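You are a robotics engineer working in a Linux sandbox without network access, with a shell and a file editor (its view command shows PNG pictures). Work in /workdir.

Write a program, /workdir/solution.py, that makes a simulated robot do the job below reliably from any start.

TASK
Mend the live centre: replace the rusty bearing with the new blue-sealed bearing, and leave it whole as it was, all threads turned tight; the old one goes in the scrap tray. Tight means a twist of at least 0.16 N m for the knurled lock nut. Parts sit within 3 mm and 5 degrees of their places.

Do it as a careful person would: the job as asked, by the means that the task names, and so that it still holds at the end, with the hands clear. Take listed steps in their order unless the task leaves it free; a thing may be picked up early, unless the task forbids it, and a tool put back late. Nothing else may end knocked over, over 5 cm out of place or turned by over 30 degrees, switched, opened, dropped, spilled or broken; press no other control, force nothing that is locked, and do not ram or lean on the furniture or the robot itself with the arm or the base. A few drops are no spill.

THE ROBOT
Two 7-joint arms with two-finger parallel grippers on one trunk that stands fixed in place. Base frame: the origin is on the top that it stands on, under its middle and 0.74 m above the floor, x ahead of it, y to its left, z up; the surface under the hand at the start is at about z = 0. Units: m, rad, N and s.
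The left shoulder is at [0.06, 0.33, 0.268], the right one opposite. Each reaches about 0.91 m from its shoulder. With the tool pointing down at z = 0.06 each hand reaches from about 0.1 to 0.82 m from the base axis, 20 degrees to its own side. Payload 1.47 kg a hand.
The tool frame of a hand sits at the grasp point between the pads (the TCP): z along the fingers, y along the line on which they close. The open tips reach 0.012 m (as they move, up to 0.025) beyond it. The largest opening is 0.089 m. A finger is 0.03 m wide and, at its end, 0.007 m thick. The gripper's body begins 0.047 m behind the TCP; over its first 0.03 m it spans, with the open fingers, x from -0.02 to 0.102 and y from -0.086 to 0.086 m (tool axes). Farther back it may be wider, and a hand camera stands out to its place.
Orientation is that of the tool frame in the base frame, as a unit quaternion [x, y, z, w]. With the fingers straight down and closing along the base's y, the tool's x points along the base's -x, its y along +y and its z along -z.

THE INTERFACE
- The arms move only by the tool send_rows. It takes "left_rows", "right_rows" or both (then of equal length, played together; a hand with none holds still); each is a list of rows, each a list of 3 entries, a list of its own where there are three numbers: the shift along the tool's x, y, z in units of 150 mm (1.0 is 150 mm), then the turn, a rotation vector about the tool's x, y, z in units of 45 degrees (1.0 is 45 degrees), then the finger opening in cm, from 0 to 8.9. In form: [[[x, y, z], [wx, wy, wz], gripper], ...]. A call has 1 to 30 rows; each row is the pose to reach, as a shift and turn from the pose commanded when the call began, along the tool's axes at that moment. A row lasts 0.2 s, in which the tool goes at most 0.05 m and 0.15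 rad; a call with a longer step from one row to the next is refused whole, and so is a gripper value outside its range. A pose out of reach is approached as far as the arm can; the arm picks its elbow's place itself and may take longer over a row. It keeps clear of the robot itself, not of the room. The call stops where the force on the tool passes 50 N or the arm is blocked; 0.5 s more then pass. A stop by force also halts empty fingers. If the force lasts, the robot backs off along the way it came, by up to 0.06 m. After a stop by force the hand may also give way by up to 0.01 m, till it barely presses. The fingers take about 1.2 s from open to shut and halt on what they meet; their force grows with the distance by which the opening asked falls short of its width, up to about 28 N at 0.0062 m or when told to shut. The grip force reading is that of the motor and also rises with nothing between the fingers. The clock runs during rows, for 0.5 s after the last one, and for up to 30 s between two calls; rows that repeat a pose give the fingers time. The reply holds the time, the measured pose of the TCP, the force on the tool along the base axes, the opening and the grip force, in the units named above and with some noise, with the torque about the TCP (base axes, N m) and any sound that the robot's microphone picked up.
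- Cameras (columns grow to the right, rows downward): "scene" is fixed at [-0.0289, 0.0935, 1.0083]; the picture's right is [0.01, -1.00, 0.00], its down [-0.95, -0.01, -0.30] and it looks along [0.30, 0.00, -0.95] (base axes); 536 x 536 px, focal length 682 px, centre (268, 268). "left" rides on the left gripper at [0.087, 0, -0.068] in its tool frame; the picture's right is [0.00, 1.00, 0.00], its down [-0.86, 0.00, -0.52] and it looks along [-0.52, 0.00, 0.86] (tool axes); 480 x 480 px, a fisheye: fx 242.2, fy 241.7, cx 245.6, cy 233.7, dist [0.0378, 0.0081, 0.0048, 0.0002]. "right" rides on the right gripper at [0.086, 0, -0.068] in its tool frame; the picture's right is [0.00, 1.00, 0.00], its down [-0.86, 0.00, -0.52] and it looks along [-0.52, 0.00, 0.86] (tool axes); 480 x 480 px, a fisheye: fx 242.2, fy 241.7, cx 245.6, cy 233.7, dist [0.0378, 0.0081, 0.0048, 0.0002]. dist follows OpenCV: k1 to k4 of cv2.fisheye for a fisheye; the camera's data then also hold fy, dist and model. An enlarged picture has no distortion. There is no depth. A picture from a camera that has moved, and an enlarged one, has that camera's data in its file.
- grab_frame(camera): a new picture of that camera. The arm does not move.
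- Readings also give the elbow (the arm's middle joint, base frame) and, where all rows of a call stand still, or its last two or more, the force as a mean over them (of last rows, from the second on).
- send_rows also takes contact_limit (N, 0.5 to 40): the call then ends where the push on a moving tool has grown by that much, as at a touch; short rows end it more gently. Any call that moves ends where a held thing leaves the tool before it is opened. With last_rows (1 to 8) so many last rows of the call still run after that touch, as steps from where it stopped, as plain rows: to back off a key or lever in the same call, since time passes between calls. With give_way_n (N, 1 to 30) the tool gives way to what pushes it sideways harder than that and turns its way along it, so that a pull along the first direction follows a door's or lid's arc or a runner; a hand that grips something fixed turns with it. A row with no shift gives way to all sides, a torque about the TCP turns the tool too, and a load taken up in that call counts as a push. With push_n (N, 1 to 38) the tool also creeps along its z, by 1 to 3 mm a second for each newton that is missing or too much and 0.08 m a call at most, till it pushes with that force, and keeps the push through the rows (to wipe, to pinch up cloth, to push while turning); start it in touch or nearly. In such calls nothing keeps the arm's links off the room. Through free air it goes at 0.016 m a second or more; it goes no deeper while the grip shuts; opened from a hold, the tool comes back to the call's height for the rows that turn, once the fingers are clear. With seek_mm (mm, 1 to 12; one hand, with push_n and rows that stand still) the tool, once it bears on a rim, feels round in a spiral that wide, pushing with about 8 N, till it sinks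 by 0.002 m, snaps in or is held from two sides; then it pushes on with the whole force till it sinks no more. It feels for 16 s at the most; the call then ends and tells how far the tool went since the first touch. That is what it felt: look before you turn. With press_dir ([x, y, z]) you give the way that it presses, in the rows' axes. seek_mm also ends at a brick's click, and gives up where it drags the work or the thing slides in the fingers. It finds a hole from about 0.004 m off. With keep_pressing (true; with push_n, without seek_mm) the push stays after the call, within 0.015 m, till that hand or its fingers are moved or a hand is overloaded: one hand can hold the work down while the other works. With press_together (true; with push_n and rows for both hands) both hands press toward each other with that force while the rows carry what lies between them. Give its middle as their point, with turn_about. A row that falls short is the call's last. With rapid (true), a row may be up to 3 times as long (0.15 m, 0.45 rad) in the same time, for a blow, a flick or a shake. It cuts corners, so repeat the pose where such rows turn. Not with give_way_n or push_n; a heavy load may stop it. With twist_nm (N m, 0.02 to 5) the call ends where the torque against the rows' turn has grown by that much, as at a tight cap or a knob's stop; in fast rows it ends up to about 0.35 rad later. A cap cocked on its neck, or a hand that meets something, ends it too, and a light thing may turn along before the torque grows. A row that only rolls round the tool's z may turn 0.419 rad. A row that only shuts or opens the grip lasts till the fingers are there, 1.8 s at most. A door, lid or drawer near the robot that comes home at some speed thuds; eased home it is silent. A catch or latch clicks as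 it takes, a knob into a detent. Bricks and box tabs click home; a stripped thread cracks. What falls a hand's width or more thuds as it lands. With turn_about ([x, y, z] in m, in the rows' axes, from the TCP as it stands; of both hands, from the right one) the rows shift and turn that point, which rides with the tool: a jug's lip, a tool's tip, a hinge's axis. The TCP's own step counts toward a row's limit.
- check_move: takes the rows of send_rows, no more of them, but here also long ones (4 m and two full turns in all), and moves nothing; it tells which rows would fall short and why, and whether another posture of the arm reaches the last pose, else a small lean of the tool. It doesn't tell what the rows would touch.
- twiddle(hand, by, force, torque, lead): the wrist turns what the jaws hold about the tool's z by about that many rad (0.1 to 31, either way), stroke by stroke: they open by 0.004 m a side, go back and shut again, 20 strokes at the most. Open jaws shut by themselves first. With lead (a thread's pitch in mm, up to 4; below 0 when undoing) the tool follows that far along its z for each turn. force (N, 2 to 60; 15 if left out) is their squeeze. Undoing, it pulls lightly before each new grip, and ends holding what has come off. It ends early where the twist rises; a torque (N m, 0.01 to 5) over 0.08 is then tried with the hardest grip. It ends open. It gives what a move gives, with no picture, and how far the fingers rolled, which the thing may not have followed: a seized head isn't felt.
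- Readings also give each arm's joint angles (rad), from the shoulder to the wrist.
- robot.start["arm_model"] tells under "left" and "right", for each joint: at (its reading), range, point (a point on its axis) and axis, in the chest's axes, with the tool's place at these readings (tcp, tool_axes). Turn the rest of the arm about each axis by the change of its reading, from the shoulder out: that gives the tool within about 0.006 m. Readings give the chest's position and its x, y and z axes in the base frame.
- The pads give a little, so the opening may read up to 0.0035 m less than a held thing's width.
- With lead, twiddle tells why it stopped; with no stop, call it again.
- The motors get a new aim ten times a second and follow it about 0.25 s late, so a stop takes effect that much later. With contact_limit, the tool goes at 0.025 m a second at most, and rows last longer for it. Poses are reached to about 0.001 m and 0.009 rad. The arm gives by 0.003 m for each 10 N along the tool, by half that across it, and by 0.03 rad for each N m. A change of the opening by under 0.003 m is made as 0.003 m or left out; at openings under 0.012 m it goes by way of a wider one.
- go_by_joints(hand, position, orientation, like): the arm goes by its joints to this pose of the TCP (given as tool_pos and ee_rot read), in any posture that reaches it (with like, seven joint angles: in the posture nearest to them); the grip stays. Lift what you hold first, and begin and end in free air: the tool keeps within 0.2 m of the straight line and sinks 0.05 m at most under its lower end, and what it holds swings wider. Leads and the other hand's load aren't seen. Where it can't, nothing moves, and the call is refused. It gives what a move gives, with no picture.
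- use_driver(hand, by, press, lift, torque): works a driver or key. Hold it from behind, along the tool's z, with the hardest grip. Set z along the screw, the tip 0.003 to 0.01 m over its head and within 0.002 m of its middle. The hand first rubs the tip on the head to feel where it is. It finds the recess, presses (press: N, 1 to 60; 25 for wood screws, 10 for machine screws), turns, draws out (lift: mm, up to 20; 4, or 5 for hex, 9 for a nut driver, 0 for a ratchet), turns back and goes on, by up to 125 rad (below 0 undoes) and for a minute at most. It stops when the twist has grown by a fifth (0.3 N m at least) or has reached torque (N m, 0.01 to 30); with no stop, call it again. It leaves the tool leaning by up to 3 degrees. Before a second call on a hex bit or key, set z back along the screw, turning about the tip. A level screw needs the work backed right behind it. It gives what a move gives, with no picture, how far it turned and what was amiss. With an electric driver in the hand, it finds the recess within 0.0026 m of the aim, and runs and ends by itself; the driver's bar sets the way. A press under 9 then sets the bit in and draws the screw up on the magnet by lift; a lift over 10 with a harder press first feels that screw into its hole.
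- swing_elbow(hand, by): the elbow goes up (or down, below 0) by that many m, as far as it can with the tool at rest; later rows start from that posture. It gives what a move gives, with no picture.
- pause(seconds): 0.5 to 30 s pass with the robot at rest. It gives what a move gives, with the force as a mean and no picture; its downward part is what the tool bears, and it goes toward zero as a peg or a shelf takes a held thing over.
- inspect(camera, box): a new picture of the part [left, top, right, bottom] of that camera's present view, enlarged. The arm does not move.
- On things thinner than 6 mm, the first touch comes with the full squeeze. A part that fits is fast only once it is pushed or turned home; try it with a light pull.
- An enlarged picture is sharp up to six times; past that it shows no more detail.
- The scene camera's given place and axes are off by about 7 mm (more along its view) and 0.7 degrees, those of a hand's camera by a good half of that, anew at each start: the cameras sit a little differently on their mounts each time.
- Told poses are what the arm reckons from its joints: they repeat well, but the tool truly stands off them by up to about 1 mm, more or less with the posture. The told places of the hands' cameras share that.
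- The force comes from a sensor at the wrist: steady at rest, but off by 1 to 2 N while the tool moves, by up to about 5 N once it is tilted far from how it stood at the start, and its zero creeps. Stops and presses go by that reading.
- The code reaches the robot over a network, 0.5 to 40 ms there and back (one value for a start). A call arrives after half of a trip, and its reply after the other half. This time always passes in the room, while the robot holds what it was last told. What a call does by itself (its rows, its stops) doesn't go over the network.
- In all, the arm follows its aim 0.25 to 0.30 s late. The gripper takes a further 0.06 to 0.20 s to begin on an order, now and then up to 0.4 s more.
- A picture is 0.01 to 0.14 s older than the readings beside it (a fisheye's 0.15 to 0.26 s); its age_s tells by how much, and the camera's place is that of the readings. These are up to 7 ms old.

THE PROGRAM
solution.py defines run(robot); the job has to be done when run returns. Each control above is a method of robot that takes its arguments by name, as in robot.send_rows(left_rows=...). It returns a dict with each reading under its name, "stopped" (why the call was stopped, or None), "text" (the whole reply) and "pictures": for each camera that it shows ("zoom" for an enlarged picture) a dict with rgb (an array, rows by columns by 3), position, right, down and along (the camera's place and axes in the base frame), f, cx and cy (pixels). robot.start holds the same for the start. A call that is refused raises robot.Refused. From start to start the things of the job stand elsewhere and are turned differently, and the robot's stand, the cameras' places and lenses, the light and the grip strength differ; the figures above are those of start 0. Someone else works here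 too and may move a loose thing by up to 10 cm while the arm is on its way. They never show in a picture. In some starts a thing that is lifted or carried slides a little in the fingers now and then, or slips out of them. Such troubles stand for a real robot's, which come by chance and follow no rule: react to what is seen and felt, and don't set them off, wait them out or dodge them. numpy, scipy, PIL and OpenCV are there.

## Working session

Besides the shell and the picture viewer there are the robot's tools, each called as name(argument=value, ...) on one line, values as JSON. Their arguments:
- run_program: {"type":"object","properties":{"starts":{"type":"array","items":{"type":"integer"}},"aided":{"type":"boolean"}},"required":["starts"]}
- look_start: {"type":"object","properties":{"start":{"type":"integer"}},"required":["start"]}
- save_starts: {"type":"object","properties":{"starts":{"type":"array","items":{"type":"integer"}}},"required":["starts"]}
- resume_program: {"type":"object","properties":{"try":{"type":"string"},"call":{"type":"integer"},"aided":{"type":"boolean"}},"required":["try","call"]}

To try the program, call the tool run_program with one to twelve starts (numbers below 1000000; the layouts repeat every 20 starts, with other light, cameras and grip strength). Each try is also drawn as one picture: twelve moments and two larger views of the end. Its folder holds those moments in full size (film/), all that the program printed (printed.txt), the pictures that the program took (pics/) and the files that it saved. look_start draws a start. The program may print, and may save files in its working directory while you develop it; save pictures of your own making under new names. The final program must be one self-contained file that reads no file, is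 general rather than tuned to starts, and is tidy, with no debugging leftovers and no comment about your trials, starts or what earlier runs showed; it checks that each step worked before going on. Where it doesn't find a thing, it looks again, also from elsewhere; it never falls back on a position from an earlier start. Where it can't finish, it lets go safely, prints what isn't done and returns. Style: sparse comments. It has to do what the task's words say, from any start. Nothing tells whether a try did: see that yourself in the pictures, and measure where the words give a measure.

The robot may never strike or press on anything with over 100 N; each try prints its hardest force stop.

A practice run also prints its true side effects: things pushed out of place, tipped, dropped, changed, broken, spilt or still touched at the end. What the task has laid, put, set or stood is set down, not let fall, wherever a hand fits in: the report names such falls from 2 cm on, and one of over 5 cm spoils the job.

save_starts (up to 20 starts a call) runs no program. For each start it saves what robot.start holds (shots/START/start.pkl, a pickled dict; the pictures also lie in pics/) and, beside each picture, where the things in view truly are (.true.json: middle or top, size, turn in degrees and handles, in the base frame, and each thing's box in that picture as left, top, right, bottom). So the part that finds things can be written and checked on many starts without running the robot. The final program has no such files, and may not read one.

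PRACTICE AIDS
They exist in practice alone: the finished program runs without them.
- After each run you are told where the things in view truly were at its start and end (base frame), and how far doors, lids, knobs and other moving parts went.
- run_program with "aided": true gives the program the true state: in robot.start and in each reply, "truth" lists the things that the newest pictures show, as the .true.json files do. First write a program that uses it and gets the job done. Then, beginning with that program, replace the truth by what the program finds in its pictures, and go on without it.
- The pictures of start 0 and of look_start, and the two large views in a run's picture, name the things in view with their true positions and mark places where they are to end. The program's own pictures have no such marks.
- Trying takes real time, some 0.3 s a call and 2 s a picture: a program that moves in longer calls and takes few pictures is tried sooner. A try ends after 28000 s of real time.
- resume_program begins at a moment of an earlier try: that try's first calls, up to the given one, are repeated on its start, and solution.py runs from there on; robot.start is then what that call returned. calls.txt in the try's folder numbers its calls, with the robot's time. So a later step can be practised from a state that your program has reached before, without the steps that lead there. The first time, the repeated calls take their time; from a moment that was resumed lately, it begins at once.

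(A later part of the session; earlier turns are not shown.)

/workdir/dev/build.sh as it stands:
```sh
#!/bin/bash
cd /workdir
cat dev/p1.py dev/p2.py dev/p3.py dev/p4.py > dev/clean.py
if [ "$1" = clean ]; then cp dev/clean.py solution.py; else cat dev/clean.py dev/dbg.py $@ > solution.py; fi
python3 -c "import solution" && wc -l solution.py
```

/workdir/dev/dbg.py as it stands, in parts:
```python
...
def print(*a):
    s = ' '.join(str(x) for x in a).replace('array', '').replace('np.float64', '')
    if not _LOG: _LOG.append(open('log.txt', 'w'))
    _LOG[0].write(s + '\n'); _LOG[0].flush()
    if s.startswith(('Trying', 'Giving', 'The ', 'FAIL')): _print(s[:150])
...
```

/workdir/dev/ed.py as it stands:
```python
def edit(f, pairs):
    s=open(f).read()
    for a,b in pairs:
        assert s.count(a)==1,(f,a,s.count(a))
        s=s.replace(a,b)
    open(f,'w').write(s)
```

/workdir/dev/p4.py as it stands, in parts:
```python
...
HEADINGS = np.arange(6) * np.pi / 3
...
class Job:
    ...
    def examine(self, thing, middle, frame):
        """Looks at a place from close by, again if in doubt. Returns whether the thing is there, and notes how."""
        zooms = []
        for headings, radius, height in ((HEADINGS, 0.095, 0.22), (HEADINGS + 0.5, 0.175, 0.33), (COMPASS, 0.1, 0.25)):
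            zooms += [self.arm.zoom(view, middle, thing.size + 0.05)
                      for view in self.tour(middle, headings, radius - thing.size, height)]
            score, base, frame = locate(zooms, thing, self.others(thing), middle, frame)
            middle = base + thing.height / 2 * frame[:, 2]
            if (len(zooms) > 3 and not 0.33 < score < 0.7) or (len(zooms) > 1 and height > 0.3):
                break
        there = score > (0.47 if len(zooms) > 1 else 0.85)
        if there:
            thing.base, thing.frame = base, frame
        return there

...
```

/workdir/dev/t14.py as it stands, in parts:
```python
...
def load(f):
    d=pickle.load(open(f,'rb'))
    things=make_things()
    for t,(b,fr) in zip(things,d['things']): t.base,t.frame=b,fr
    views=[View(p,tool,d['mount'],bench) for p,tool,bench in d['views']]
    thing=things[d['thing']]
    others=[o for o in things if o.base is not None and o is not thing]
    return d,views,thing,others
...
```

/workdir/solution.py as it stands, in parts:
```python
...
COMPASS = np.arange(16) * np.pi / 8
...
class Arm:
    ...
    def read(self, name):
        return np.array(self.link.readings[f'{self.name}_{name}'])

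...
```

```bash
cd /workdir; cut -c1-200 runs/055_start434/log.txt | sed -n 1,110p
```

```text
>> fit_on blue bearing t=291 #149
>> pick_up blue bearing t=291 #149
      #150 292.6 send1 p=[0.3532, -0.2689, 0.1376] yaw=-135 tilt=0.3 F=[0.1, 0.2, -0.3] Tz=-0.020 w=0.0600  
Trying again: the hand cannot get there.
>> recover blue bearing t=293 #150
      #151 294.0 send1 p=[0.3532, -0.2691, 0.1496] yaw=-135 tilt=0.2 F=[0.0, 0.0, -0.4] Tz=-0.010 w=0.0600  
      #152 295.4 send1 p=[0.3533, -0.2691, 0.1495] yaw=-135 tilt=0.3 F=[0.2, 0.2, -0.3] Tz=-0.010 w=0.0241  
      #153 296.7 go_b p=[0.3538, -0.2688, 0.25] yaw=-135 tilt=0.3 F=[-0.5, 0.0, -0.4] Tz=-0.020 w=0.0241  
      #154 298.7 go_b p=[0.1409, -0.0576, 0.25] yaw=-90 tilt=0.1 F=[0.3, 0.2, 0.1] Tz=0.000 w=0.0241  
      #155 299.8 go_b p=[0.1417, -0.0576, 0.1495] yaw=-90 tilt=0.2 F=[0.3, 0.3, -0.3] Tz=-0.010 w=0.0241  
   hover right [ 0.1416 -0.0574  0.1495] strain 0.92 q [ 1.218 -0.553  0.063  2.782  0.04   0.916  2.815]
      #157 306.1 send28 p=[0.1418, -0.0572, 0.0669] yaw=-90 tilt=0.2 F=[0.3, 0.0, 0.2] Tz=-0.010 w=0.0241 {'contact_limit': 5} 
      #158 307.8 send6 p=[0.1412, -0.0576, 0.1492] yaw=-90 tilt=0.1 F=[0.2, -0.2, -0.2] Tz=-0.020 w=0.0241  
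   felt blue bearing False -6.1 mm over its seat
>> hunt blue bearing t=308 #158
      #159 309.3 go_b p=[0.1413, -0.0578, 0.33] yaw=-90 tilt=0.1 F=[0.1, 0.3, -0.3] Tz=-0.010 w=0.0241  
      #160 310.7 go_b p=[0.1035, 0.0611, 0.3298] yaw=-60 tilt=0.2 F=[-0.1, 0.0, 0.5] Tz=-0.010 w=0.0241  
      #161 311.5 go_b p=[0.1039, 0.0607, 0.3001] yaw=-60 tilt=0.1 F=[0.1, 0.3, 0.0] Tz=-0.020 w=0.0241  
      #164 313.3 go_b p=[0.1037, 0.0606, 0.4199] yaw=-60 tilt=0.3 F=[0.2, -0.1, -0.7] Tz=-0.010 w=0.0241  
      #165 319.7 go_b p=[0.0038, 0.061, 0.4197] yaw=-120 tilt=0.1 F=[-0.2, -0.2, -0.1] Tz=-0.010 w=0.0241  
      #166 320.9 go_b p=[0.0034, 0.0607, 0.2994] yaw=-120 tilt=0.3 F=[-0.3, 0.2, -0.4] Tz=-0.010 w=0.0241  
   search blue bearing 2 views 0.55 0.7s [('0.98', ([0.0437, 0.1375, 0.006 ]), ([0., 0., 1.])), ('0.38', ([0.1477, 0.0055, 0.021 ]), ([0.71, 0.71, 0.  ])), ('0.33', ([ 0.1777, -0.0245,  0.021 ]), ([0.
   search blue bearing 2 views 0.18 0.1s [('1.00', ([0.0457, 0.1395, 0.006 ]), ([0., 0., 1.])), ('0.21', ([0.0137, 0.1315, 0.021 ]), ([-0.38,  0.92,  0.  ]))]
      #169 323.4 go_b p=[0.0035, 0.0607, 0.4203] yaw=-120 tilt=0.1 F=[-0.3, 0.1, -0.3] Tz=-0.030 w=0.0241  
      #170 326.1 go_b p=[-0.0851, 0.2198, 0.4191] yaw=148 tilt=0.2 F=[-0.2, -0.1, -0.3] Tz=-0.020 w=0.0241  
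      REFUSED go_by_joints it found no way there; nothing moved
      #171 326.9 send1 p=[-0.0852, 0.2222, 0.4069] yaw=149 tilt=0.2 F=[-0.1, 0.0, 0.0] Tz=-0.020 w=0.0241  
      #172 327.7 send1 p=[-0.0856, 0.224, 0.392] yaw=149 tilt=0.2 F=[0.3, 0.1, 0.0] Tz=-0.020 w=0.0241  
      #173 328.5 send1 p=[-0.0867, 0.2239, 0.3775] yaw=149 tilt=0.2 F=[-0.1, -0.2, 0.0] Tz=-0.010 w=0.0241  
      #174 329.2 send1 p=[-0.0867, 0.224, 0.3619] yaw=149 tilt=0.2 F=[0.4, 0.3, 0.3] Tz=-0.020 w=0.0241  
      #175 330.0 send1 p=[-0.0854, 0.2229, 0.3557] yaw=149 tilt=0.2 F=[0.0, 0.0, -0.3] Tz=-0.020 w=0.0241  
      #176 330.8 send1 p=[-0.0855, 0.223, 0.3551] yaw=149 tilt=0.2 F=[0.0, 0.1, -0.4] Tz=-0.020 w=0.0241  
>> back_out  t=331 #176
      #177 332.8 send7 p=[-0.0953, 0.1891, 0.3548] yaw=148 tilt=0.2 F=[-0.1, 0.1, -0.1] Tz=-0.010 w=0.0241 {'contact_limit': 6} 
   SQUEEZE 172.6 cost 184.1 [-0.0946  0.1892  0.3551] [0.1765 0.0598 0.33  ] None
      #178 334.4 go_b p=[-0.032, 0.1393, 0.3299] yaw=180 tilt=0.2 F=[-0.2, 0.1, 0.1] Tz=-0.020 w=0.0241  
      #179 335.4 go_b p=[-0.0327, 0.1395, 0.2498] yaw=180 tilt=0.2 F=[0.0, -0.5, -0.4] Tz=-0.010 w=0.0241  
      #182 337.2 go_b p=[-0.0268, 0.1101, 0.2503] yaw=-158 tilt=0.3 F=[0.3, 0.1, 0.0] Tz=-0.020 w=0.0241  
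      #185 339.1 go_b p=[-0.0267, 0.1094, 0.4204] yaw=-158 tilt=0.1 F=[-0.1, 0.2, 0.3] Tz=-0.030 w=0.0241  
      #186 340.9 go_b p=[0.0164, 0.067, 0.4196] yaw=-112 tilt=0.2 F=[0.0, 0.3, 0.1] Tz=-0.020 w=0.0241  
      #187 342.2 go_b p=[0.0156, 0.0667, 0.2494] yaw=-112 tilt=0.2 F=[-0.1, 0.3, -0.1] Tz=-0.020 w=0.0241  
   search blue bearing 3 views 0.021840329667841555 0.2s [('1.00', ([0.0447, 0.1397, 0.006 ]), ([0., 0., 1.])), ('0.23', ([0.0674, 0.1567, 0.021 ]), ([-0.92,  0.38,  0.  ]))]
   examine blue bearing True [0.0457 0.1395 0.006 ] est [0.0447 0.1397 0.    ] true [0.044, 0.141, 0.006] tilt 0 z [0.0, 0.012] @342 err [ 0.7 -1.3  0. ] [0. 0. 1.]
>> fit_on blue bearing t=342 #189
>> pick_up blue bearing t=342 #189
      #190 344.2 send1 p=[0.0156, 0.0668, 0.2497] yaw=-112 tilt=0.2 F=[0.0, 0.0, -0.1] Tz=-0.020 w=0.0600  
      #191 345.9 go_b p=[0.0373, 0.132, 0.2503] yaw=-135 tilt=0.2 F=[0.5, -0.3, -0.1] Tz=-0.010 w=0.0600  
      #192 347.1 go_b p=[0.0365, 0.132, 0.1373] yaw=-135 tilt=0.2 F=[0.7, -0.3, -0.2] Tz=-0.020 w=0.0600  
   hover right [0.037  0.1319 0.1373] strain 0.14 q [ 1.515  0.096  0.108  2.203 -0.012  0.846 -2.299]
   score blue bearing ['1.00', '0.21']
   score blue bearing ['1.00', '0.23']
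   share 0.58
   confirm blue bearing True est [0.0447 0.1397 0.    ] true [0.044, 0.141, 0.006] tilt 0 z [0.0, 0.012] @347 err [ 0.7 -1.3  0. ]
      #196 349.2 go_b p=[0.0392, 0.1377, 0.1374] yaw=-158 tilt=0.1 F=[0.2, 0.3, 0.3] Tz=-0.020 w=0.0600  
   hover right [0.0391 0.1374 0.1373] strain 0.00 q [ 1.518  0.112  0.099  2.183 -0.014  0.848 -1.906]
      #198 352.2 send12 p=[0.0391, 0.1374, 0.0792] yaw=-158 tilt=0.1 F=[0.1, -0.6, 0.1] Tz=-0.020 w=0.0600 {'contact_limit': 10} 
      #199 356.4 send18 p=[0.0395, 0.1374, 0.0251] yaw=-158 tilt=0.1 F=[0.2, 0.1, 0.2] Tz=-0.020 w=0.0600 {'contact_limit': 5} 
      #200 358.0 send2 p=[0.0395, 0.1372, 0.025] yaw=-158 tilt=0.2 F=[0.2, 0.1, 0.5] Tz=-0.020 w=0.0420  
      #201 360.2 send8 p=[0.0394, 0.1371, 0.1376] yaw=-158 tilt=0.2 F=[0.1, 0.3, -1.0] Tz=-0.030 w=0.0420  
   SQUEEZE 6.4 cost 11.8 [0.0391 0.1374 0.1373] [ 0.1416 -0.0634  0.1373] blue bearing
      REFUSED go_by_joints it found no way there; nothing moved
      #202 361.2 send1 p=[0.0405, 0.1395, 0.1559] yaw=-158 tilt=0.2 F=[-0.1, 0.2, -0.6] Tz=-0.020 w=0.0420  
      #203 362.0 send1 p=[0.0404, 0.1404, 0.1745] yaw=-158 tilt=0.2 F=[0.0, -0.1, -1.0] Tz=-0.030 w=0.0420  
      #204 362.8 send1 p=[0.0404, 0.1415, 0.1854] yaw=-158 tilt=0.2 F=[-0.4, 0.3, -0.5] Tz=-0.030 w=0.0420  
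      #205 363.5 send1 p=[0.0404, 0.1416, 0.1859] yaw=-158 tilt=0.2 F=[0.3, 0.1, -0.6] Tz=-0.030 w=0.0420  
>> back_out  t=364 #205
      #206 365.5 send7 p=[0.0154, 0.1172, 0.1861] yaw=-158 tilt=0.2 F=[0.0, -0.1, -0.9] Tz=-0.020 w=0.0420 {'contact_limit': 6} 
      #207 366.6 go_b p=[0.0147, 0.1167, 0.2501] yaw=-158 tilt=0.2 F=[-0.3, 0.2, -0.8] Tz=-0.020 w=0.0420  
      #208 368.2 go_b p=[0.1354, -0.0576, 0.2498] yaw=-180 tilt=0.3 F=[0.5, 0.0, -0.5] Tz=-0.020 w=0.0420  
      #209 369.4 go_b p=[0.1353, -0.0574, 0.137] yaw=-180 tilt=0.1 F=[0.1, 0.1, -0.4] Tz=-0.010 w=0.0420  
   hover right [ 0.1356 -0.0574  0.1373] strain 0.25 q [ 1.293 -0.536  0.009  2.812  0.007  0.864 -1.848]
   PEEK  blue bearing true-expected (tool axes, mm) [ 0.3  0.4 -0.3] tilt 0 z [0.112, 0.124] @369
      #212 376.3 send30 p=[0.1357, -0.0577, 0.0779] yaw=-180 tilt=0.1 F=[-0.4, -0.1, -0.5] Tz=-0.030 w=0.0420 {'contact_limit': 8} 
      #213 379.1 send10 p=[0.1358, -0.0572, 0.061] yaw=-180 tilt=0.1 F=[-0.1, 0.1, 0.7] Tz=-0.020 w=0.0420 {'contact_limit': 8} stopped in row 10 (right hand): the force on the tool change
      #214 380.5 send2 p=[0.1358, -0.0572, 0.0609] yaw=-180 tilt=0.1 F=[0.1, 0.2, -0.1] Tz=-0.030 w=0.0560  
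      #215 382.3 send6 p=[0.1356, -0.0577, 0.1373] yaw=-180 tilt=0.1 F=[0.3, 0.5, 0.0] Tz=-0.030 w=0.0560  
      #216 383.1 send1 p=[0.1356, -0.0575, 0.1493] yaw=-180 tilt=0.1 F=[0.2, 0.0, -0.2] Tz=-0.020 w=0.0560  
      #217 384.2 send1 p=[0.1356, -0.0575, 0.1494] yaw=-180 tilt=0.1 F=[0.0, -0.1, -0.2] Tz=-0.030 w=0.0241  
      #218 385.2 go_b p=[0.1416, -0.0574, 0.1492] yaw=-180 tilt=0.1 F=[0.2, 0.2, 0.3] Tz=-0.030 w=0.0241  
   hover right [ 0.1416 -0.0574  0.1495] strain 0.88 q [ 1.278 -0.557  0.002  2.786  0.002  0.909 -1.866]
      #220 391.4 send28 p=[0.1417, -0.0574, 0.0729] yaw=-180 tilt=0.1 F=[0.1, 0.0, 0.8] Tz=-0.020 w=0.0241 {'contact_limit': 5} stopped in row 28 (right hand): the force on the tool change
      #221 393.1 send6 p=[0.1416, -0.0574, 0.1494] yaw=-180 tilt=0.2 F=[0.3, 0.5, 0.1] Tz=-0.030 w=0.0241  
   felt blue bearing True -0.1 mm over its seat
The steps are done.
      #222 394.7 send5 p=[0.1413, -0.0577, 0.2202] yaw=-180 tilt=0.2 F=[0.2, -0.1, 0.3] Tz=-0.020 w=0.0241  
```

```bash
cd /workdir; cat > /tmp/e.py <<'EOF'
exec(open('dev/ed.py').read())
edit('dev/p4.py',[('''        zooms = []
        for headings, radius, height in ((HEADINGS, 0.095, 0.22), (HEADINGS + 0.5, 0.175, 0.33), (COMPASS, 0.1, 0.25)):
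''','''        rounds, zooms = ((HEADINGS, 0.095, 0.22), (HEADINGS + 0.5, 0.175, 0.33), (COMPASS, 0.1, 0.25)), []
        for again, (headings, radius, height) in enumerate(rounds):
'''),
('''            if (len(zooms) > 3 and not 0.33 < score < 0.7) or (len(zooms) > 1 and height > 0.3):
''','''            if (len(zooms) > 3 and not 0.33 < score < 0.7) or (again and len(zooms) > 1):
''')])
EOF
python3 /tmp/e.py; dev/build.sh clean; awk 'length>122{print FILENAME": "FNR": "length}' solution.py; grep -n "#" solution.py; grep -n -E "open\(|pickle|truth|print\(" solution.py; md5sum solution.py
```

```text
1413 solution.py
solution.py: 708: 124
solution.py: 823: 124
solution.py: 897: 123
46:# ---------------------------------------------------------------- seeing
48:# A colour is a measure of red, blue, lightness and local contrast, taken against the green bench, and the span over
49:# which it sets in.
165:# ---------------------------------------------------------------- the things of the job
356:    # Tip down, the taper mirrors the bench and the barrel shines instead.
430:# ---------------------------------------------------------------- the arms
628:# ---------------------------------------------------------------- the room
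765:# ---------------------------------------------------------------- the job
837:    # Finding things
1018:    # Handling parts
1101:        # A lying part rolls half as far as the fingertips go, so they start behind its crest and take three strokes.
1275:    # The nut
1316:                # Only a nut that is upside down can lie loose on its seat.
1322:            # A nut that sits off the hand's axis leads the hand round the spindle's.
1359:    # Seeing it through
1356:        print(f'The lock nut has taken {most:.2f} N m.')
1368:                print(f'Trying again: {mishap}.')
1408:        print('The live centre is mended.')
1410:        print(f'Giving up: {trouble}. Not done: {"; ".join(name for name, _ in steps)}.')
6b8e1e779329bda656dc6651fbeb20e8  solution.py
```

run_program(starts=[440,441,442,444,445,446,447,448,452,453,454,458])

```text
start 440: the program ran to its end; ended at 716 s after 412 calls; force stops 0; side effects: none; picture: runs/056_start440/film.png
truly, at the start (base frame, m): blue-sealed bearing middle [0.338, 0.219, 0.006], turned 20.0 degrees; cone head middle [0.26, 0.16, 0.076], turned -90.0 degrees; centre scrap top [0.26, -0.14, 0.004], turned -90.0 degrees; leaflet middle [0.524, 0.22, 0.133], turned -93.0 degrees; scrap tray middle [0.26, -0.14, 0.014], turned -90.0 degrees; blue valve middle [0.27, -0.31, 0.038], turned -90.0 degrees; red valve middle [0.27, -0.37, 0.038], turned -90.0 degrees
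truly, at the end (base frame, m): blue-sealed bearing middle [0.26, 0.16, 0.042], turned -3.0 degrees; brass spacer middle [0.26, 0.16, 0.057], turned -91.0 degrees; red-sealed bearing middle [0.26, 0.16, 0.072], turned -110.0 degrees; cone head middle [0.261, 0.16, 0.076], turned -23.0 degrees; knurled lock nut middle [0.26, 0.16, 0.084], turned 12.0 degrees; rusty bearing middle [0.26, -0.141, 0.01], turned -135.0 degrees; centre scrap top [0.26, -0.141, 0.004], turned -90.0 degrees; leaflet middle [0.524, 0.22, 0.133], turned -93.0 degrees; scrap tray middle [0.26, -0.141, 0.014], turned -90.0 degrees; leaflet middle [0.539, -0.53, 0.133], turned -90.0 degrees
Trying again: the fingers have not closed on the red bearing as they should.
The lock nut has taken 0.40 N m.
The live centre is mended.

start 441: the program ran to its end; ended at 801 s after 446 calls; force stops 0; side effects: none; picture: runs/056_start441/film.png
truly, at the start (base frame, m): blue-sealed bearing middle [0.122, 0.196, 0.006], turned -32.0 degrees; cone head middle [0.26, 0.16, 0.076], turned -90.0 degrees; centre scrap top [0.26, -0.14, 0.004], turned -90.0 degrees; leaflet middle [0.501, 0.111, 0.133], turned -85.0 degrees; scrap tray middle [0.26, -0.14, 0.014], turned -90.0 degrees
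truly, at the end (base frame, m): blue-sealed bearing middle [0.26, 0.16, 0.042], turned -56.0 degrees; cone head middle [0.26, 0.16, 0.076], turned -157.0 degrees; rusty bearing middle [0.259, -0.14, 0.01], turned -90.0 degrees; centre scrap top [0.26, -0.14, 0.004], turned -90.0 degrees; leaflet middle [0.501, 0.111, 0.133], turned -85.0 degrees; scrap tray middle [0.26, -0.14, 0.014], turned -90.0 degrees
Trying again: the fingers have not closed on the lock nut as they should.
The lock nut has taken 0.46 N m.
Trying again: the cone head has slipped out.
The live centre is mended.

start 442: the program ran to its end; ended at 610 s after 337 calls; force stops 0; side effects: none; picture: runs/056_start442/film.png
truly, at the start (base frame, m): blue-sealed bearing middle [0.15, 0.621, 0.006], turned 136.0 degrees; cone head middle [0.21, 0.51, 0.076], turned -90.0 degrees; centre scrap top [0.21, 0.21, 0.004], turned -90.0 degrees; blue valve middle [0.22, 0.04, 0.038], turned -90.0 degrees; red valve middle [0.22, -0.02, 0.038], turned -90.0 degrees; yellow valve middle [0.22, -0.08, 0.038], turned -90.0 degrees; valve block middle [0.22, -0.02, 0.008], turned -90.0 degrees; leaflet middle [0.489, -0.18, 0.133], turned -90.0 degrees; scrap tray middle [0.21, 0.21, 0.014], turned -90.0 degrees
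truly, at the end (base frame, m): blue-sealed bearing middle [0.211, 0.51, 0.042], turned 91.0 degrees; brass spacer middle [0.211, 0.51, 0.057], turned -135.0 degrees; red-sealed bearing middle [0.211, 0.51, 0.072], turned -90.0 degrees; cone head middle [0.211, 0.51, 0.076], turned -135.0 degrees; knurled lock nut middle [0.21, 0.51, 0.084], turned 124.0 degrees; rusty bearing middle [0.212, 0.21, 0.01], turned -113.0 degrees; centre scrap top [0.21, 0.21, 0.004], turned -90.0 degrees; leaflet middle [0.414, 0.388, 0.133], turned -100.0 degrees; scrap tray middle [0.21, 0.21, 0.014], turned -90.0 degrees; leaflet middle [0.489, -0.18, 0.133], turned -90.0 degrees
The lock nut has taken 0.41 N m.
The live centre is mended.

start 444: the program ran to its end; ended at 670 s after 365 calls; force stops 0; side effects: none; picture: runs/056_start444/film.png
truly, at the start (base frame, m): blue-sealed bearing middle [0.187, 0.207, 0.006], turned 82.0 degrees; cone head middle [0.26, 0.16, 0.076], turned -90.0 degrees; centre scrap top [0.26, -0.14, 0.004], turned -90.0 degrees; leaflet middle [0.547, 0.143, 0.133], turned -83.0 degrees; scrap tray middle [0.26, -0.14, 0.014], turned -90.0 degrees
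truly, at the end (base frame, m): blue-sealed bearing middle [0.26, 0.16, 0.042], turned 14.0 degrees; cone head middle [0.26, 0.159, 0.076], turned -23.0 degrees; rusty bearing middle [0.261, -0.141, 0.01], turned -112.0 degrees; centre scrap top [0.26, -0.14, 0.004], turned -90.0 degrees; leaflet middle [0.547, 0.143, 0.133], turned -83.0 degrees; scrap tray middle [0.26, -0.14, 0.014], turned -90.0 degrees
Trying again: the red bearing has slipped out.
Trying again: the spacer has slipped out.
The lock nut has taken 0.46 N m.
The live centre is mended.

start 445: the program ran to its end; ended at 634 s after 347 calls; force stops 0; side effects: none; picture: runs/056_start445/film.png
truly, at the start (base frame, m): blue-sealed bearing middle [0.102, 0.205, 0.006], turned 125.0 degrees; cone head middle [0.21, 0.01, 0.076], turned -90.0 degrees; centre scrap top [0.21, -0.29, 0.004], turned -90.0 degrees; leaflet middle [0.508, 0.06, 0.133], turned -85.0 degrees; scrap tray middle [0.21, -0.29, 0.014], turned -90.0 degrees
truly, at the end (base frame, m): blue-sealed bearing middle [0.21, 0.01, 0.042], turned 79.0 degrees; cone head middle [0.209, 0.01, 0.076], turned -157.0 degrees; rusty bearing middle [0.21, -0.289, 0.01], turned -91.0 degrees; centre scrap top [0.21, -0.29, 0.004], turned -90.0 degrees; leaflet middle [0.508, 0.06, 0.133], turned -85.0 degrees; scrap tray middle [0.21, -0.29, 0.014], turned -90.0 degrees
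The lock nut has taken 0.44 N m.
The live centre is mended.

start 446: the program ran to its end; ended at 594 s after 324 calls; force stops 0; side effects: none; picture: runs/056_start446/film.png
truly, at the start (base frame, m): blue-sealed bearing middle [0.3, 0.215, 0.006], turned 130.0 degrees; cone head middle [0.21, 0.01, 0.076], turned -90.0 degrees; centre scrap top [0.21, -0.29, 0.004], turned -90.0 degrees; leaflet middle [0.532, 0.034, 0.133], turned -97.0 degrees; scrap tray middle [0.21, -0.29, 0.014], turned -90.0 degrees
truly, at the end (base frame, m): blue-sealed bearing middle [0.21, 0.01, 0.042], turned 63.0 degrees; brass spacer middle [0.21, 0.01, 0.057], turned -112.0 degrees; red-sealed bearing middle [0.21, 0.01, 0.072], turned -135.0 degrees; cone head middle [0.21, 0.011, 0.076], turned -45.0 degrees; knurled lock nut middle [0.21, 0.01, 0.084], turned 23.0 degrees; rusty bearing middle [0.21, -0.286, 0.01], turned -158.0 degrees; centre scrap top [0.21, -0.285, 0.004], turned -90.0 degrees; leaflet middle [0.532, 0.034, 0.133], turned -97.0 degrees; scrap tray middle [0.21, -0.285, 0.014], turned -90.0 degrees
The lock nut has taken 0.33 N m.
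The live centre is mended.

start 447: the program ran to its end; ended at 730 s after 443 calls; force stops 0; side effects: none; picture: runs/056_start447/film.png
truly, at the start (base frame, m): blue-sealed bearing middle [0.038, 0.796, 0.006], turned -71.0 degrees; cone head middle [0.21, 0.51, 0.076], turned -90.0 degrees; centre scrap top [0.21, 0.21, 0.004], turned -90.0 degrees; blue valve middle [0.22, 0.04, 0.038], turned -90.0 degrees; red valve middle [0.22, -0.02, 0.038], turned -90.0 degrees; leaflet middle [0.489, -0.18, 0.133], turned -90.0 degrees; yellow valve middle [0.22, -0.08, 0.038], turned -90.0 degrees; valve block middle [0.22, -0.02, 0.008], turned -90.0 degrees; leaflet middle [0.444, 0.559, 0.133], turned -98.0 degrees; scrap tray middle [0.21, 0.21, 0.014], turned -90.0 degrees
truly, at the end (base frame, m): blue-sealed bearing middle [0.21, 0.51, 0.042], turned -71.0 degrees; brass spacer middle [0.21, 0.51, 0.057], turned -103.0 degrees; red-sealed bearing middle [0.21, 0.51, 0.072], turned -135.0 degrees; cone head middle [0.21, 0.511, 0.076], turned -112.0 degrees; knurled lock nut middle [0.21, 0.51, 0.084], turned 104.0 degrees; rusty bearing middle [0.209, 0.21, 0.01], turned 117.0 degrees; centre scrap top [0.21, 0.209, 0.004], turned -90.0 degrees; leaflet middle [0.444, 0.559, 0.133], turned -98.0 degrees; scrap tray middle [0.21, 0.209, 0.014], turned -90.0 degrees; leaflet middle [0.489, -0.18, 0.133], turned -90.0 degrees
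Trying again: the spacer has slipped out.
Trying again: the red bearing has slipped out.
The lock nut has taken 0.39 N m.
The live centre is mended.

start 448: the program ran to its end; ended at 601 s after 329 calls; force stops 0; side effects: none; picture: runs/056_start448/film.png
truly, at the start (base frame, m): blue-sealed bearing middle [0.163, 0.048, 0.006], turned -150.0 degrees; cone head middle [0.21, -0.09, 0.076], turned -90.0 degrees; centre scrap top [0.21, -0.39, 0.004], turned -90.0 degrees; leaflet middle [0.475, -0.079, 0.133], turned -106.0 degrees; scrap tray middle [0.21, -0.39, 0.014], turned -90.0 degrees; blue valve middle [0.22, -0.56, 0.038], turned -90.0 degrees
truly, at the end (base frame, m): blue-sealed bearing middle [0.21, -0.09, 0.042], turned -173.0 degrees; cone head middle [0.21, -0.09, 0.076], turned -135.0 degrees; rusty bearing middle [0.213, -0.392, 0.01], turned -22.0 degrees; centre scrap top [0.21, -0.39, 0.004], turned -90.0 degrees; leaflet middle [0.475, -0.079, 0.133], turned -106.0 degrees; scrap tray middle [0.21, -0.39, 0.014], turned -90.0 degrees
The lock nut has taken 0.41 N m.
The live centre is mended.

start 452: the program ran to its end; ended at 591 s after 337 calls; force stops 0; side effects: none; picture: runs/056_start452/film.png
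truly, at the start (base frame, m): blue-sealed bearing middle [0.186, 0.07, 0.006], turned 159.0 degrees; cone head middle [0.21, -0.09, 0.076], turned -90.0 degrees; centre scrap top [0.21, -0.39, 0.004], turned -90.0 degrees; leaflet middle [0.474, -0.064, 0.133], turned -106.0 degrees; scrap tray middle [0.21, -0.39, 0.014], turned -90.0 degrees; blue valve middle [0.22, -0.56, 0.038], turned -90.0 degrees; red valve middle [0.22, -0.62, 0.038], turned -90.0 degrees
truly, at the end (base frame, m): blue-sealed bearing middle [0.21, -0.09, 0.042], turned 136.0 degrees; cone head middle [0.21, -0.09, 0.076], turned -135.0 degrees; rusty bearing middle [0.209, -0.39, 0.01], turned -113.0 degrees; centre scrap top [0.211, -0.39, 0.004], turned -90.0 degrees; leaflet middle [0.474, -0.064, 0.133], turned -106.0 degrees; scrap tray middle [0.211, -0.39, 0.014], turned -90.0 degrees
The lock nut has taken 0.37 N m.
The live centre is mended.

start 453: the program ran to its end; ended at 592 s after 325 calls; force stops 0; side effects: none; picture: runs/056_start453/film.png
truly, at the start (base frame, m): blue-sealed bearing middle [0.335, 0.047, 0.006], turned -162.0 degrees; cone head middle [0.26, 0.16, 0.076], turned -90.0 degrees; centre scrap top [0.26, -0.14, 0.004], turned -90.0 degrees; leaflet middle [0.554, 0.171, 0.133], turned -99.0 degrees; scrap tray middle [0.26, -0.14, 0.014], turned -90.0 degrees; blue valve middle [0.27, -0.31, 0.038], turned -90.0 degrees
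truly, at the end (base frame, m): blue-sealed bearing middle [0.26, 0.16, 0.042], turned -140.0 degrees; brass spacer middle [0.26, 0.16, 0.057], turned -113.0 degrees; red-sealed bearing middle [0.26, 0.16, 0.072], turned -90.0 degrees; cone head middle [0.26, 0.159, 0.076], turned 180.0 degrees; knurled lock nut middle [0.26, 0.16, 0.084], turned -33.0 degrees; rusty bearing middle [0.26, -0.141, 0.01], turned 158.0 degrees; centre scrap top [0.26, -0.14, 0.004], turned -90.0 degrees; leaflet middle [0.554, 0.171, 0.133], turned -99.0 degrees; scrap tray middle [0.26, -0.14, 0.014], turned -90.0 degrees; leaflet middle [0.539, -0.53, 0.133], turned -90.0 degrees
The lock nut has taken 0.33 N m.
The live centre is mended.

start 454: the program ran to its end; ended at 775 s after 419 calls; force stops 0; side effects: centre scrap was pushed out of place; picture: runs/056_start454/film.png
truly, at the start (base frame, m): blue-sealed bearing middle [0.044, 0.141, 0.006], turned 24.0 degrees; cone head middle [0.141, -0.057, 0.076], turned -45.0 degrees; centre scrap top [0.354, -0.269, 0.004], turned -45.0 degrees; leaflet middle [0.355, 0.022, 0.133], turned -35.0 degrees; blue valve middle [0.481, -0.382, 0.038], turned -45.0 degrees; red valve middle [0.523, -0.424, 0.038], turned -45.0 degrees; yellow valve middle [0.566, -0.466, 0.038], turned -45.0 degrees; valve block middle [0.523, -0.424, 0.008], turned -45.0 degrees; scrap tray middle [0.354, -0.269, 0.014], turned -45.0 degrees
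truly, at the end (base frame, m): blue-sealed bearing middle [0.142, -0.056, 0.042], turned -21.0 degrees; cone head middle [0.141, -0.056, 0.076], turned -99.0 degrees; rusty bearing middle [0.383, -0.201, 0.01], turned 103.0 degrees; centre scrap top [0.363, -0.193, 0.004], turned -50.0 degrees; leaflet middle [0.355, 0.022, 0.133], turned -35.0 degrees; scrap tray middle [0.363, -0.193, 0.014], turned -50.0 degrees
The lock nut has taken 0.45 N m.
Trying again: the cone head has slipped out.
The live centre is mended.

start 458: the program ran to its end; ended at 619 s after 347 calls; force stops 0; side effects: none; picture: runs/056_start458/film.png
truly, at the start (base frame, m): blue-sealed bearing middle [0.23, 0.402, 0.006], turned 118.0 degrees; cone head middle [0.26, 0.16, 0.076], turned -90.0 degrees; centre scrap top [0.26, -0.14, 0.004], turned -90.0 degrees; leaflet middle [0.516, 0.045, 0.133], turned -89.0 degrees; scrap tray middle [0.26, -0.14, 0.014], turned -90.0 degrees
truly, at the end (base frame, m): blue-sealed bearing middle [0.26, 0.16, 0.042], turned -57.0 degrees; brass spacer middle [0.26, 0.16, 0.057], turned -180.0 degrees; red-sealed bearing middle [0.26, 0.16, 0.072], turned -99.0 degrees; cone head middle [0.26, 0.159, 0.076], turned -158.0 degrees; knurled lock nut middle [0.26, 0.16, 0.084], turned 16.0 degrees; rusty bearing middle [0.26, -0.14, 0.01], turned -54.0 degrees; centre scrap top [0.26, -0.14, 0.004], turned -90.0 degrees; leaflet middle [0.516, 0.045, 0.133], turned -89.0 degrees; scrap tray middle [0.26, -0.14, 0.014], turned -90.0 degrees
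The lock nut has taken 0.36 N m.
The live centre is mended.
```

View /workdir/runs/056_start454/film.png

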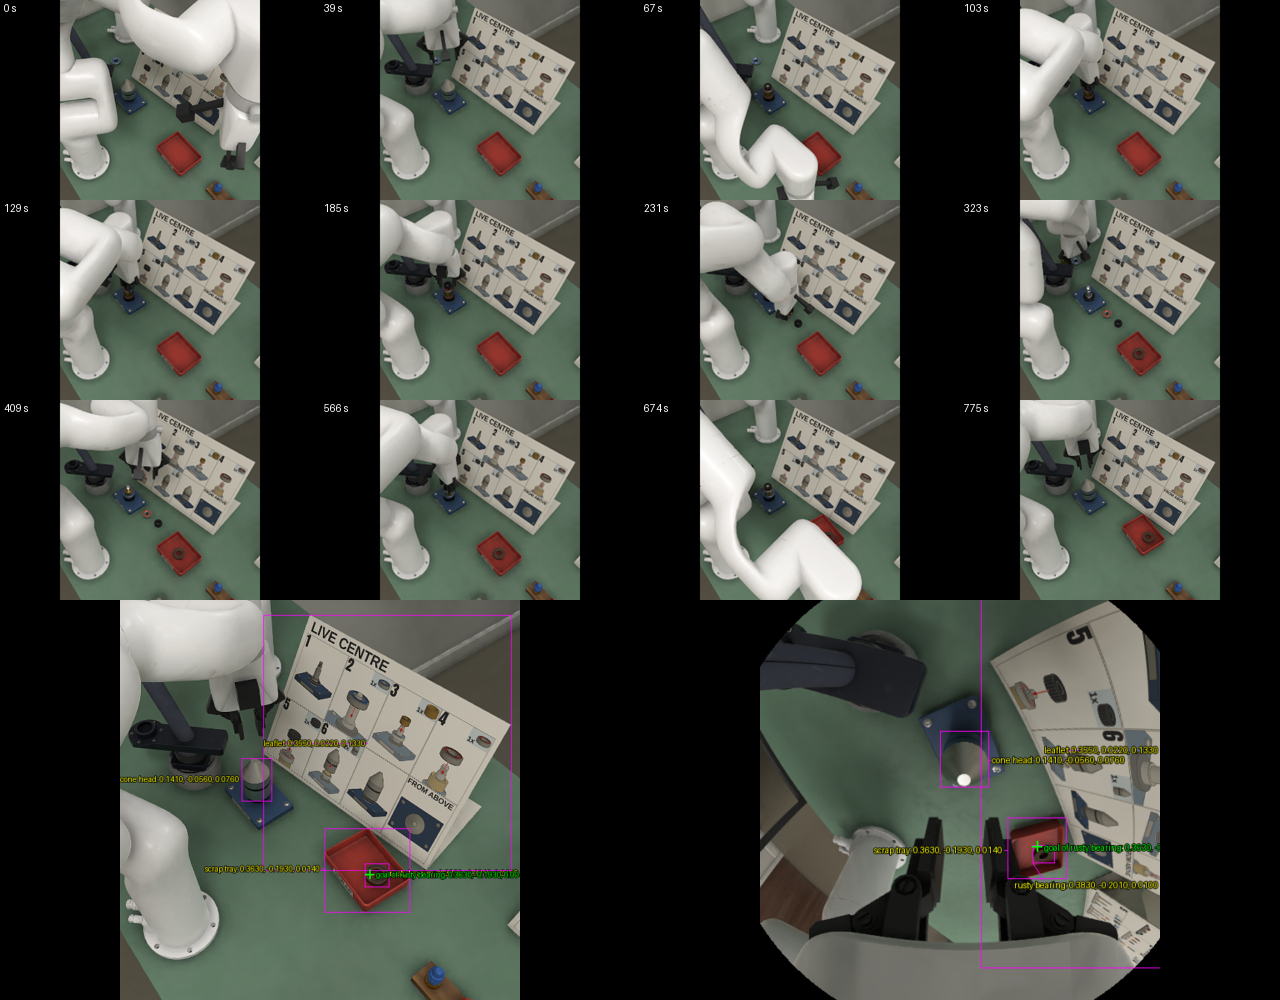

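```bash
cd /workdir; ls runs/056_start454/film runs/056_start454/pics | tr '\n' ' '; echo; sed -n 270,419p runs/056_start454/calls.txt | tr '\n' ';' | cut -c1-5000
```

```text
runs/056_start454/film: 00_0s.png 01_39s.png 02_67s.png 03_103s.png 04_129s.png 05_185s.png 06_231s.png 07_323s.png 08_409s.png 09_566s.png 10_674s.png 11_775s.png  runs/056_start454/pics: 000_left.json 000_left.png 000_right.json 000_right.png 000_scene.json 000_scene.png 005_right.json 005_right.png 006_zoom.json 006_zoom.png 008_right.json 008_right.png 009_zoom.json 009_zoom.png 011_right.json 011_right.png 013_zoom.json 013_zoom.png 015_right.json 015_right.png 016_zoom.json 016_zoom.png 018_right.json 018_right.png 019_zoom.json 019_zoom.png 023_right.json 023_right.png 024_zoom.json 024_zoom.png 029_right.json 029_right.png 030_zoom.json 030_zoom.png 035_right.json 035_right.png 036_zoom.json 036_zoom.png 185_right.json 185_right.png 186_zoom.json 186_zoom.png 193_right.json 193_right.png 194_zoom.json 194_zoom.png 207_right.json 207_right.png 208_zoom.json 208_zoom.png 236_right.json 236_right.png 238_zoom.json 238_zoom.png 266_right.json 266_right.png 267_zoom.json 267_zoom.png 291_right.json 291_right.png 292_zoom.json 292_zoom.png 377_right.json 377_right.png 378_zoom.json 378_zoom.png 397_right.json 397_right.png 398_zoom.json 398_zoom.png 400_right.json 400_right.png 401_zoom.json 401_zoom.png 404_right.json 404_right.png 405_zoom.json 405_zoom.png 407_right.json 407_right.png 408_zoom.json 408_zoom.png 410_right.json 410_right.png 411_zoom.json 411_zoom.png 413_right.json 413_right.png 414_zoom.json 414_zoom.png 417_right.json 417_right.png 418_zoom.json 418_zoom.png 420_right.json 420_right.png 421_zoom.json 421_zoom.png 423_right.json 423_right.png 424_zoom.json 424_zoom.png 426_right.json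 426_right.png 427_zoom.json 427_zoom.png 445_right.json 445_right.png 446_zoom.json 446_zoom.png 
270 493.4 s send_rows;271 496.0 s send_rows;272 497.1 s send_rows;273 498.9 s send_rows;274 501.4 s send_rows;275 502.8 s send_rows;276 504.9 s send_rows;277 507.5 s send_rows;278 508.6 s send_rows;279 510.6 s send_rows;280 513.1 s send_rows;281 514.5 s send_rows;282 516.2 s send_rows;283 518.8 s send_rows;284 520.1 s send_rows;285 522.8 s send_rows;286 526.1 s send_rows;287 527.5 s send_rows;288 529.3 s send_rows;289 531.7 s send_rows;290 533.0 s send_rows;291 535.2 s send_rows;292 537.8 s send_rows;293 539.3 s send_rows;294 541.0 s send_rows;295 543.4 s send_rows;296 544.8 s send_rows;297 546.9 s send_rows;298 549.5 s send_rows;299 550.8 s send_rows;300 552.6 s send_rows;301 555.1 s send_rows;302 556.5 s send_rows;303 558.2 s send_rows;304 560.8 s send_rows;305 562.1 s send_rows;306 564.1 s send_rows;307 566.5 s send_rows;308 567.6 s send_rows;309 568.8 s send_rows;310 570.0 s send_rows;311 571.1 s send_rows;312 572.2 s send_rows;313 573.4 s send_rows;314 574.5 s send_rows;315 575.7 s send_rows;316 576.9 s send_rows;317 578.2 s send_rows;318 579.4 s send_rows;319 580.1 s send_rows;320 581.3 s send_rows;321 582.2 s go_by_joints;322 582.2 s check_move;323 585.5 s send_rows;324 586.7 s send_rows;325 588.0 s send_rows;326 589.7 s go_by_joints;327 592.4 s go_by_joints;328 593.3 s go_by_joints;329 593.3 s check_move;330 593.6 s grab_frame;331 593.6 s inspect;332 595.0 s send_rows;333 595.0 s check_move;334 601.5 s send_rows;335 603.7 s send_rows;336 605.8 s send_rows;337 607.5 s send_rows;338 609.1 s send_rows;339 611.2 s send_rows;340 612.9 s go_by_joints;341 614.7 s send_rows;342 616.0 s send_rows;343 617.6 s send_rows;344 619.5 s go_by_joints;345 619.5 s check_move;346 625.8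 s send_rows;347 627.6 s send_rows;348 629.5 s go_by_joints;349 629.8 s grab_frame;350 629.8 s inspect;351 632.2 s go_by_joints;352 632.4 s grab_frame;353 632.5 s inspect;354 634.4 s go_by_joints;355 634.6 s grab_frame;356 634.7 s inspect;357 636.5 s go_by_joints;358 636.7 s grab_frame;359 636.8 s inspect;360 638.6 s go_by_joints;361 638.9 s grab_frame;362 638.9 s inspect;363 640.9 s go_by_joints;364 641.1 s grab_frame;365 641.2 s inspect;366 673.6 s go_by_joints;367 673.9 s grab_frame;368 673.9 s inspect;369 675.9 s go_by_joints;370 676.1 s grab_frame;371 676.2 s inspect;372 678.2 s go_by_joints;373 678.5 s grab_frame;374 678.5 s inspect;375 680.7 s go_by_joints;376 680.9 s grab_frame;377 681.0 s inspect;378 685.0 s send_rows;379 691.5 s go_by_joints;380 691.5 s check_move;381 698.1 s send_rows;382 702.0 s send_rows;383 703.6 s send_rows;384 706.1 s send_rows;385 711.3 s go_by_joints;386 711.4 s check_move;387 716.1 s send_rows;388 719.1 s send_rows;389 720.4 s send_rows;390 722.8 s send_rows;391 724.0 s send_rows;392 726.6 s go_by_joints;393 726.6 s check_move;394 726.9 s grab_frame;395 726.9 s inspect;396 728.3 s go_by_joints;397 728.3 s check_move;398 734.9 s send_rows;399 737.0 s send_rows;400 739.1 s send_rows;401 741.1 s send_rows;402 742.6 s send_rows;403 744.8 s send_rows;404 745.9 s go_by_joints;405 748.6 s go_by_joints;406 749.7 s go_by_joints;407 749.7 s check_move;408 756.3 s send_rows;409 759.6 s send_rows;410 760.9 s send_rows;411 762.7 s send_rows;412 764.0 s send_rows;413 765.3 s send_rows;414 766.2 s send_rows;415 766.2 s check_move;416 772.5 s send_rows;417 774.3 s send_rows;418 775.0 s send_rows;
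```

```bash
cd /workdir/runs/056_start454/pics; python3 -c "
import cv2,numpy as np,json
ims=[cv2.imread(f'{k}_right.png') for k in (377,397,400,404,407,410)]
cv2.imwrite('/tmp/m.png',np.vstack([np.hstack(ims[:3]),np.hstack(ims[3:])]))
for k in (377,397,400,404,407,410): print(k,json.load(open(f'{k}_right.json')).get('position'))
"
```

```text
377 [0.386, -0.42, 0.2296]
397 [0.1508, -0.2777, 0.368]
400 [0.2444, -0.1163, 0.3677]
404 [0.4312, -0.1169, 0.3683]
407 [0.5243, -0.2782, 0.3674]
410 [0.4303, -0.4393, 0.3679]
```

View /tmp/m.png

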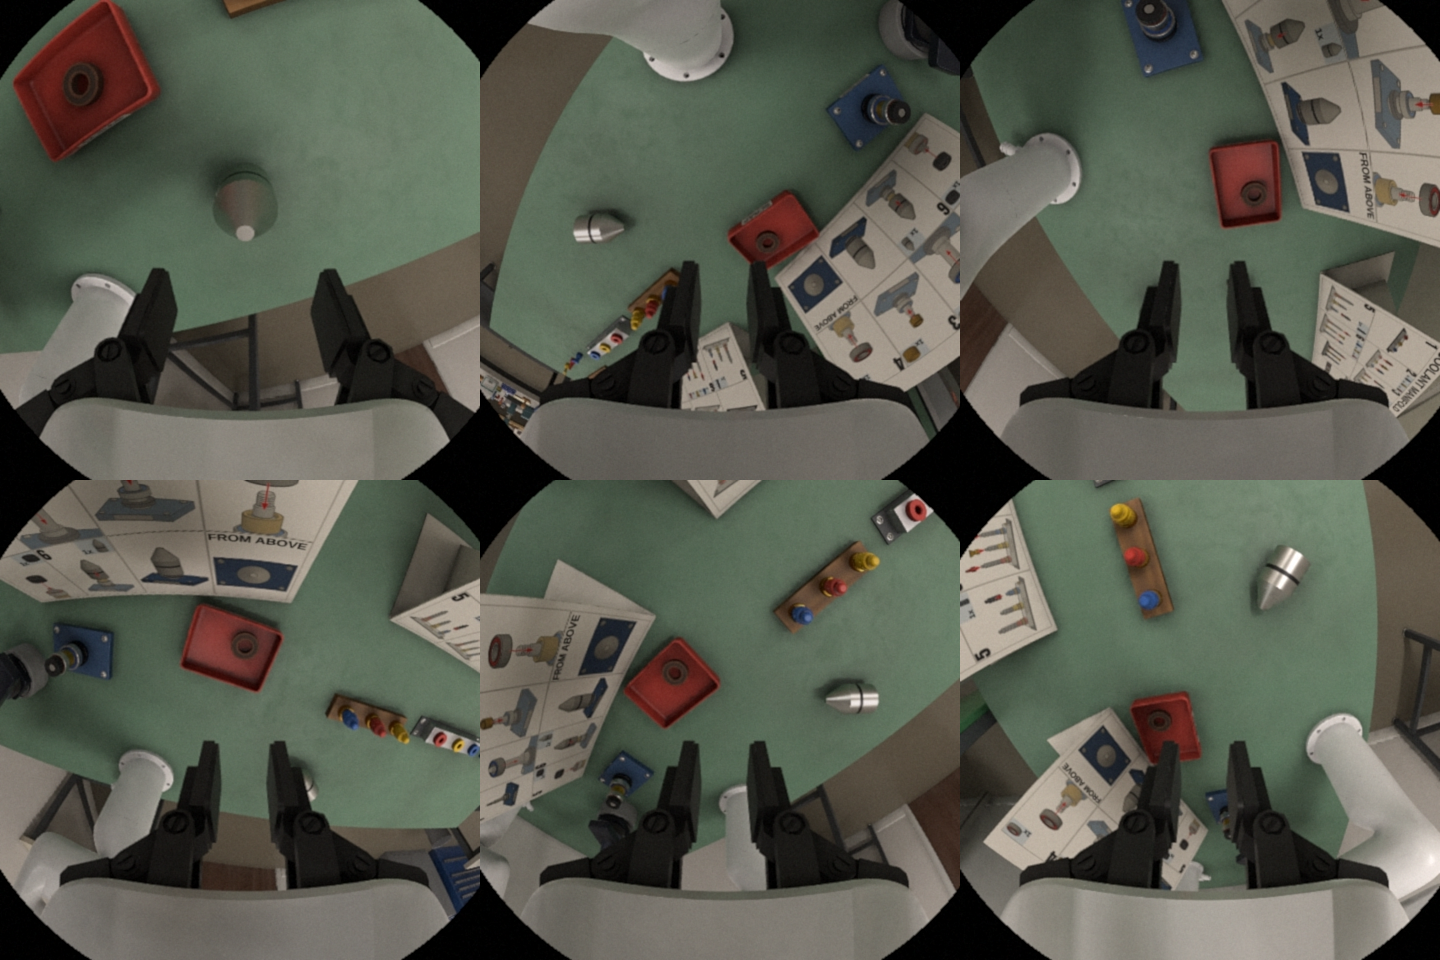

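```bash
cd /workdir; grep -l "hunt scrap tray" runs/*/log.txt runs/*/printed.txt 2>/dev/null | while read f; do echo "== $f"; grep -E "^>> (scrap|hunt scrap|fit_on blue)|confirm scrap|examine scrap|Trying" $f | cut -c1-170 | head -9; done 2>/dev/null | head -120; ls runs/*/log.txt | wc -l; grep -l "cone head has slipped" runs/0[3-5]*/printed.txt | tr '\n' ' '
```

```text
== runs/023_start65/log.txt
Trying again: the red bearing has slipped out.
Trying again: the spacer has slipped out.
>> scrap rusty bearing t=352 #240
Trying again: the rusty bearing has slipped out.
>> scrap rusty bearing t=409 #283
Trying again: the rusty bearing has slipped out.
>> scrap rusty bearing t=468 #327
   confirm scrap tray False est [ 0.2132 -0.2907  0.    ] true [0.257, -0.333, 0.116] tilt 1 z [0.101, 0.13] @486 err [ -43.8   42.3 -102. ]
>> hunt scrap tray t=486 #343
== runs/033_start194/log.txt
Trying again: the cone head has slipped out.
Trying again: the lock nut has slipped out.
Trying again: the red bearing has slipped out.
Trying again: the spacer has slipped out.
>> scrap rusty bearing t=579 #388
   confirm scrap tray False est [ 0.3516 -0.2658  0.    ] true [0.39, -0.2, 0.014] tilt 0 z [0.0, 0.028] @599 err [-38.4 -65.8   0. ]
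>> hunt scrap tray t=599 #404
   examine scrap tray True [ 0.3876 -0.2058  0.014 ] est [ 0.3881 -0.2008  0.    ] true [0.39, -0.2, 0.014] tilt 0 z [0.0, 0.028] @629 err [-1.9 -0.8  0. ] [0. 0. 1.]
   confirm scrap tray True est [ 0.3896 -0.1975  0.    ] true [0.39, -0.2, 0.014] tilt 0 z [0.0, 0.028] @639 err [-0.4  2.5  0. ]
== runs/048_start344/log.txt
Trying again: the cone head has slipped out.
Trying again: the cone head has slipped out.
>> scrap rusty bearing t=455 #227
   confirm scrap tray False est [ 0.2623 -0.1376  0.    ] true [0.31, -0.219, 0.014] tilt 0 z [0.0, 0.028] @471 err [-47.7  81.4   0. ]
>> hunt scrap tray t=471 #239
   examine scrap tray True [ 0.3123 -0.2196  0.014 ] est [ 0.309  -0.2184  0.    ] true [0.31, -0.219, 0.014] tilt 0 z [0.0, 0.028] @501 err [-1.   0.6  0. ] [0. 0. 1.]
   confirm scrap tray True est [ 0.3101 -0.2195  0.    ] true [0.31, -0.219, 0.014] tilt 0 z [0.0, 0.028] @515 err [ 0.1 -0.5  0. ]
>> fit_on blue bearing t=515 #283
Trying again: the fingers have not closed on the spacer as they should.
176
runs/031_start123/printed.txt runs/031_start128/printed.txt runs/031_start132/printed.txt runs/033_start132/printed.txt runs/033_start138/printed.txt runs/033_start141/printed.txt runs/033_start144/printed.txt runs/033_start194/printed.txt runs/034_start168/printed.txt runs/034_start214/printed.txt runs/035_start143/printed.txt runs/035_start145/printed.txt runs/035_start149/printed.txt runs/035_start152/printed.txt runs/035_start153/printed.txt runs/035_start164/printed.txt runs/035_start214/printed.txt runs/043_start205/printed.txt runs/043_start207/printed.txt runs/043_start208/printed.txt runs/043_start212/printed.txt runs/043_start218/printed.txt runs/043_start224/printed.txt runs/043_start274/printed.txt runs/044_start314/printed.txt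 runs/045_start313/printed.txt runs/046_start320/printed.txt runs/046_start333/printed.txt runs/048_start340/printed.txt runs/048_start341/printed.txt runs/048_start342/printed.txt runs/048_start343/printed.txt runs/048_start344/printed.txt runs/048_start346/printed.txt runs/048_start347/printed.txt runs/048_start348/printed.txt runs/048_start349/printed.txt runs/048_start351/printed.txt runs/052_start364/printed.txt runs/056_start441/printed.txt runs/056_start454/printed.txt 
```

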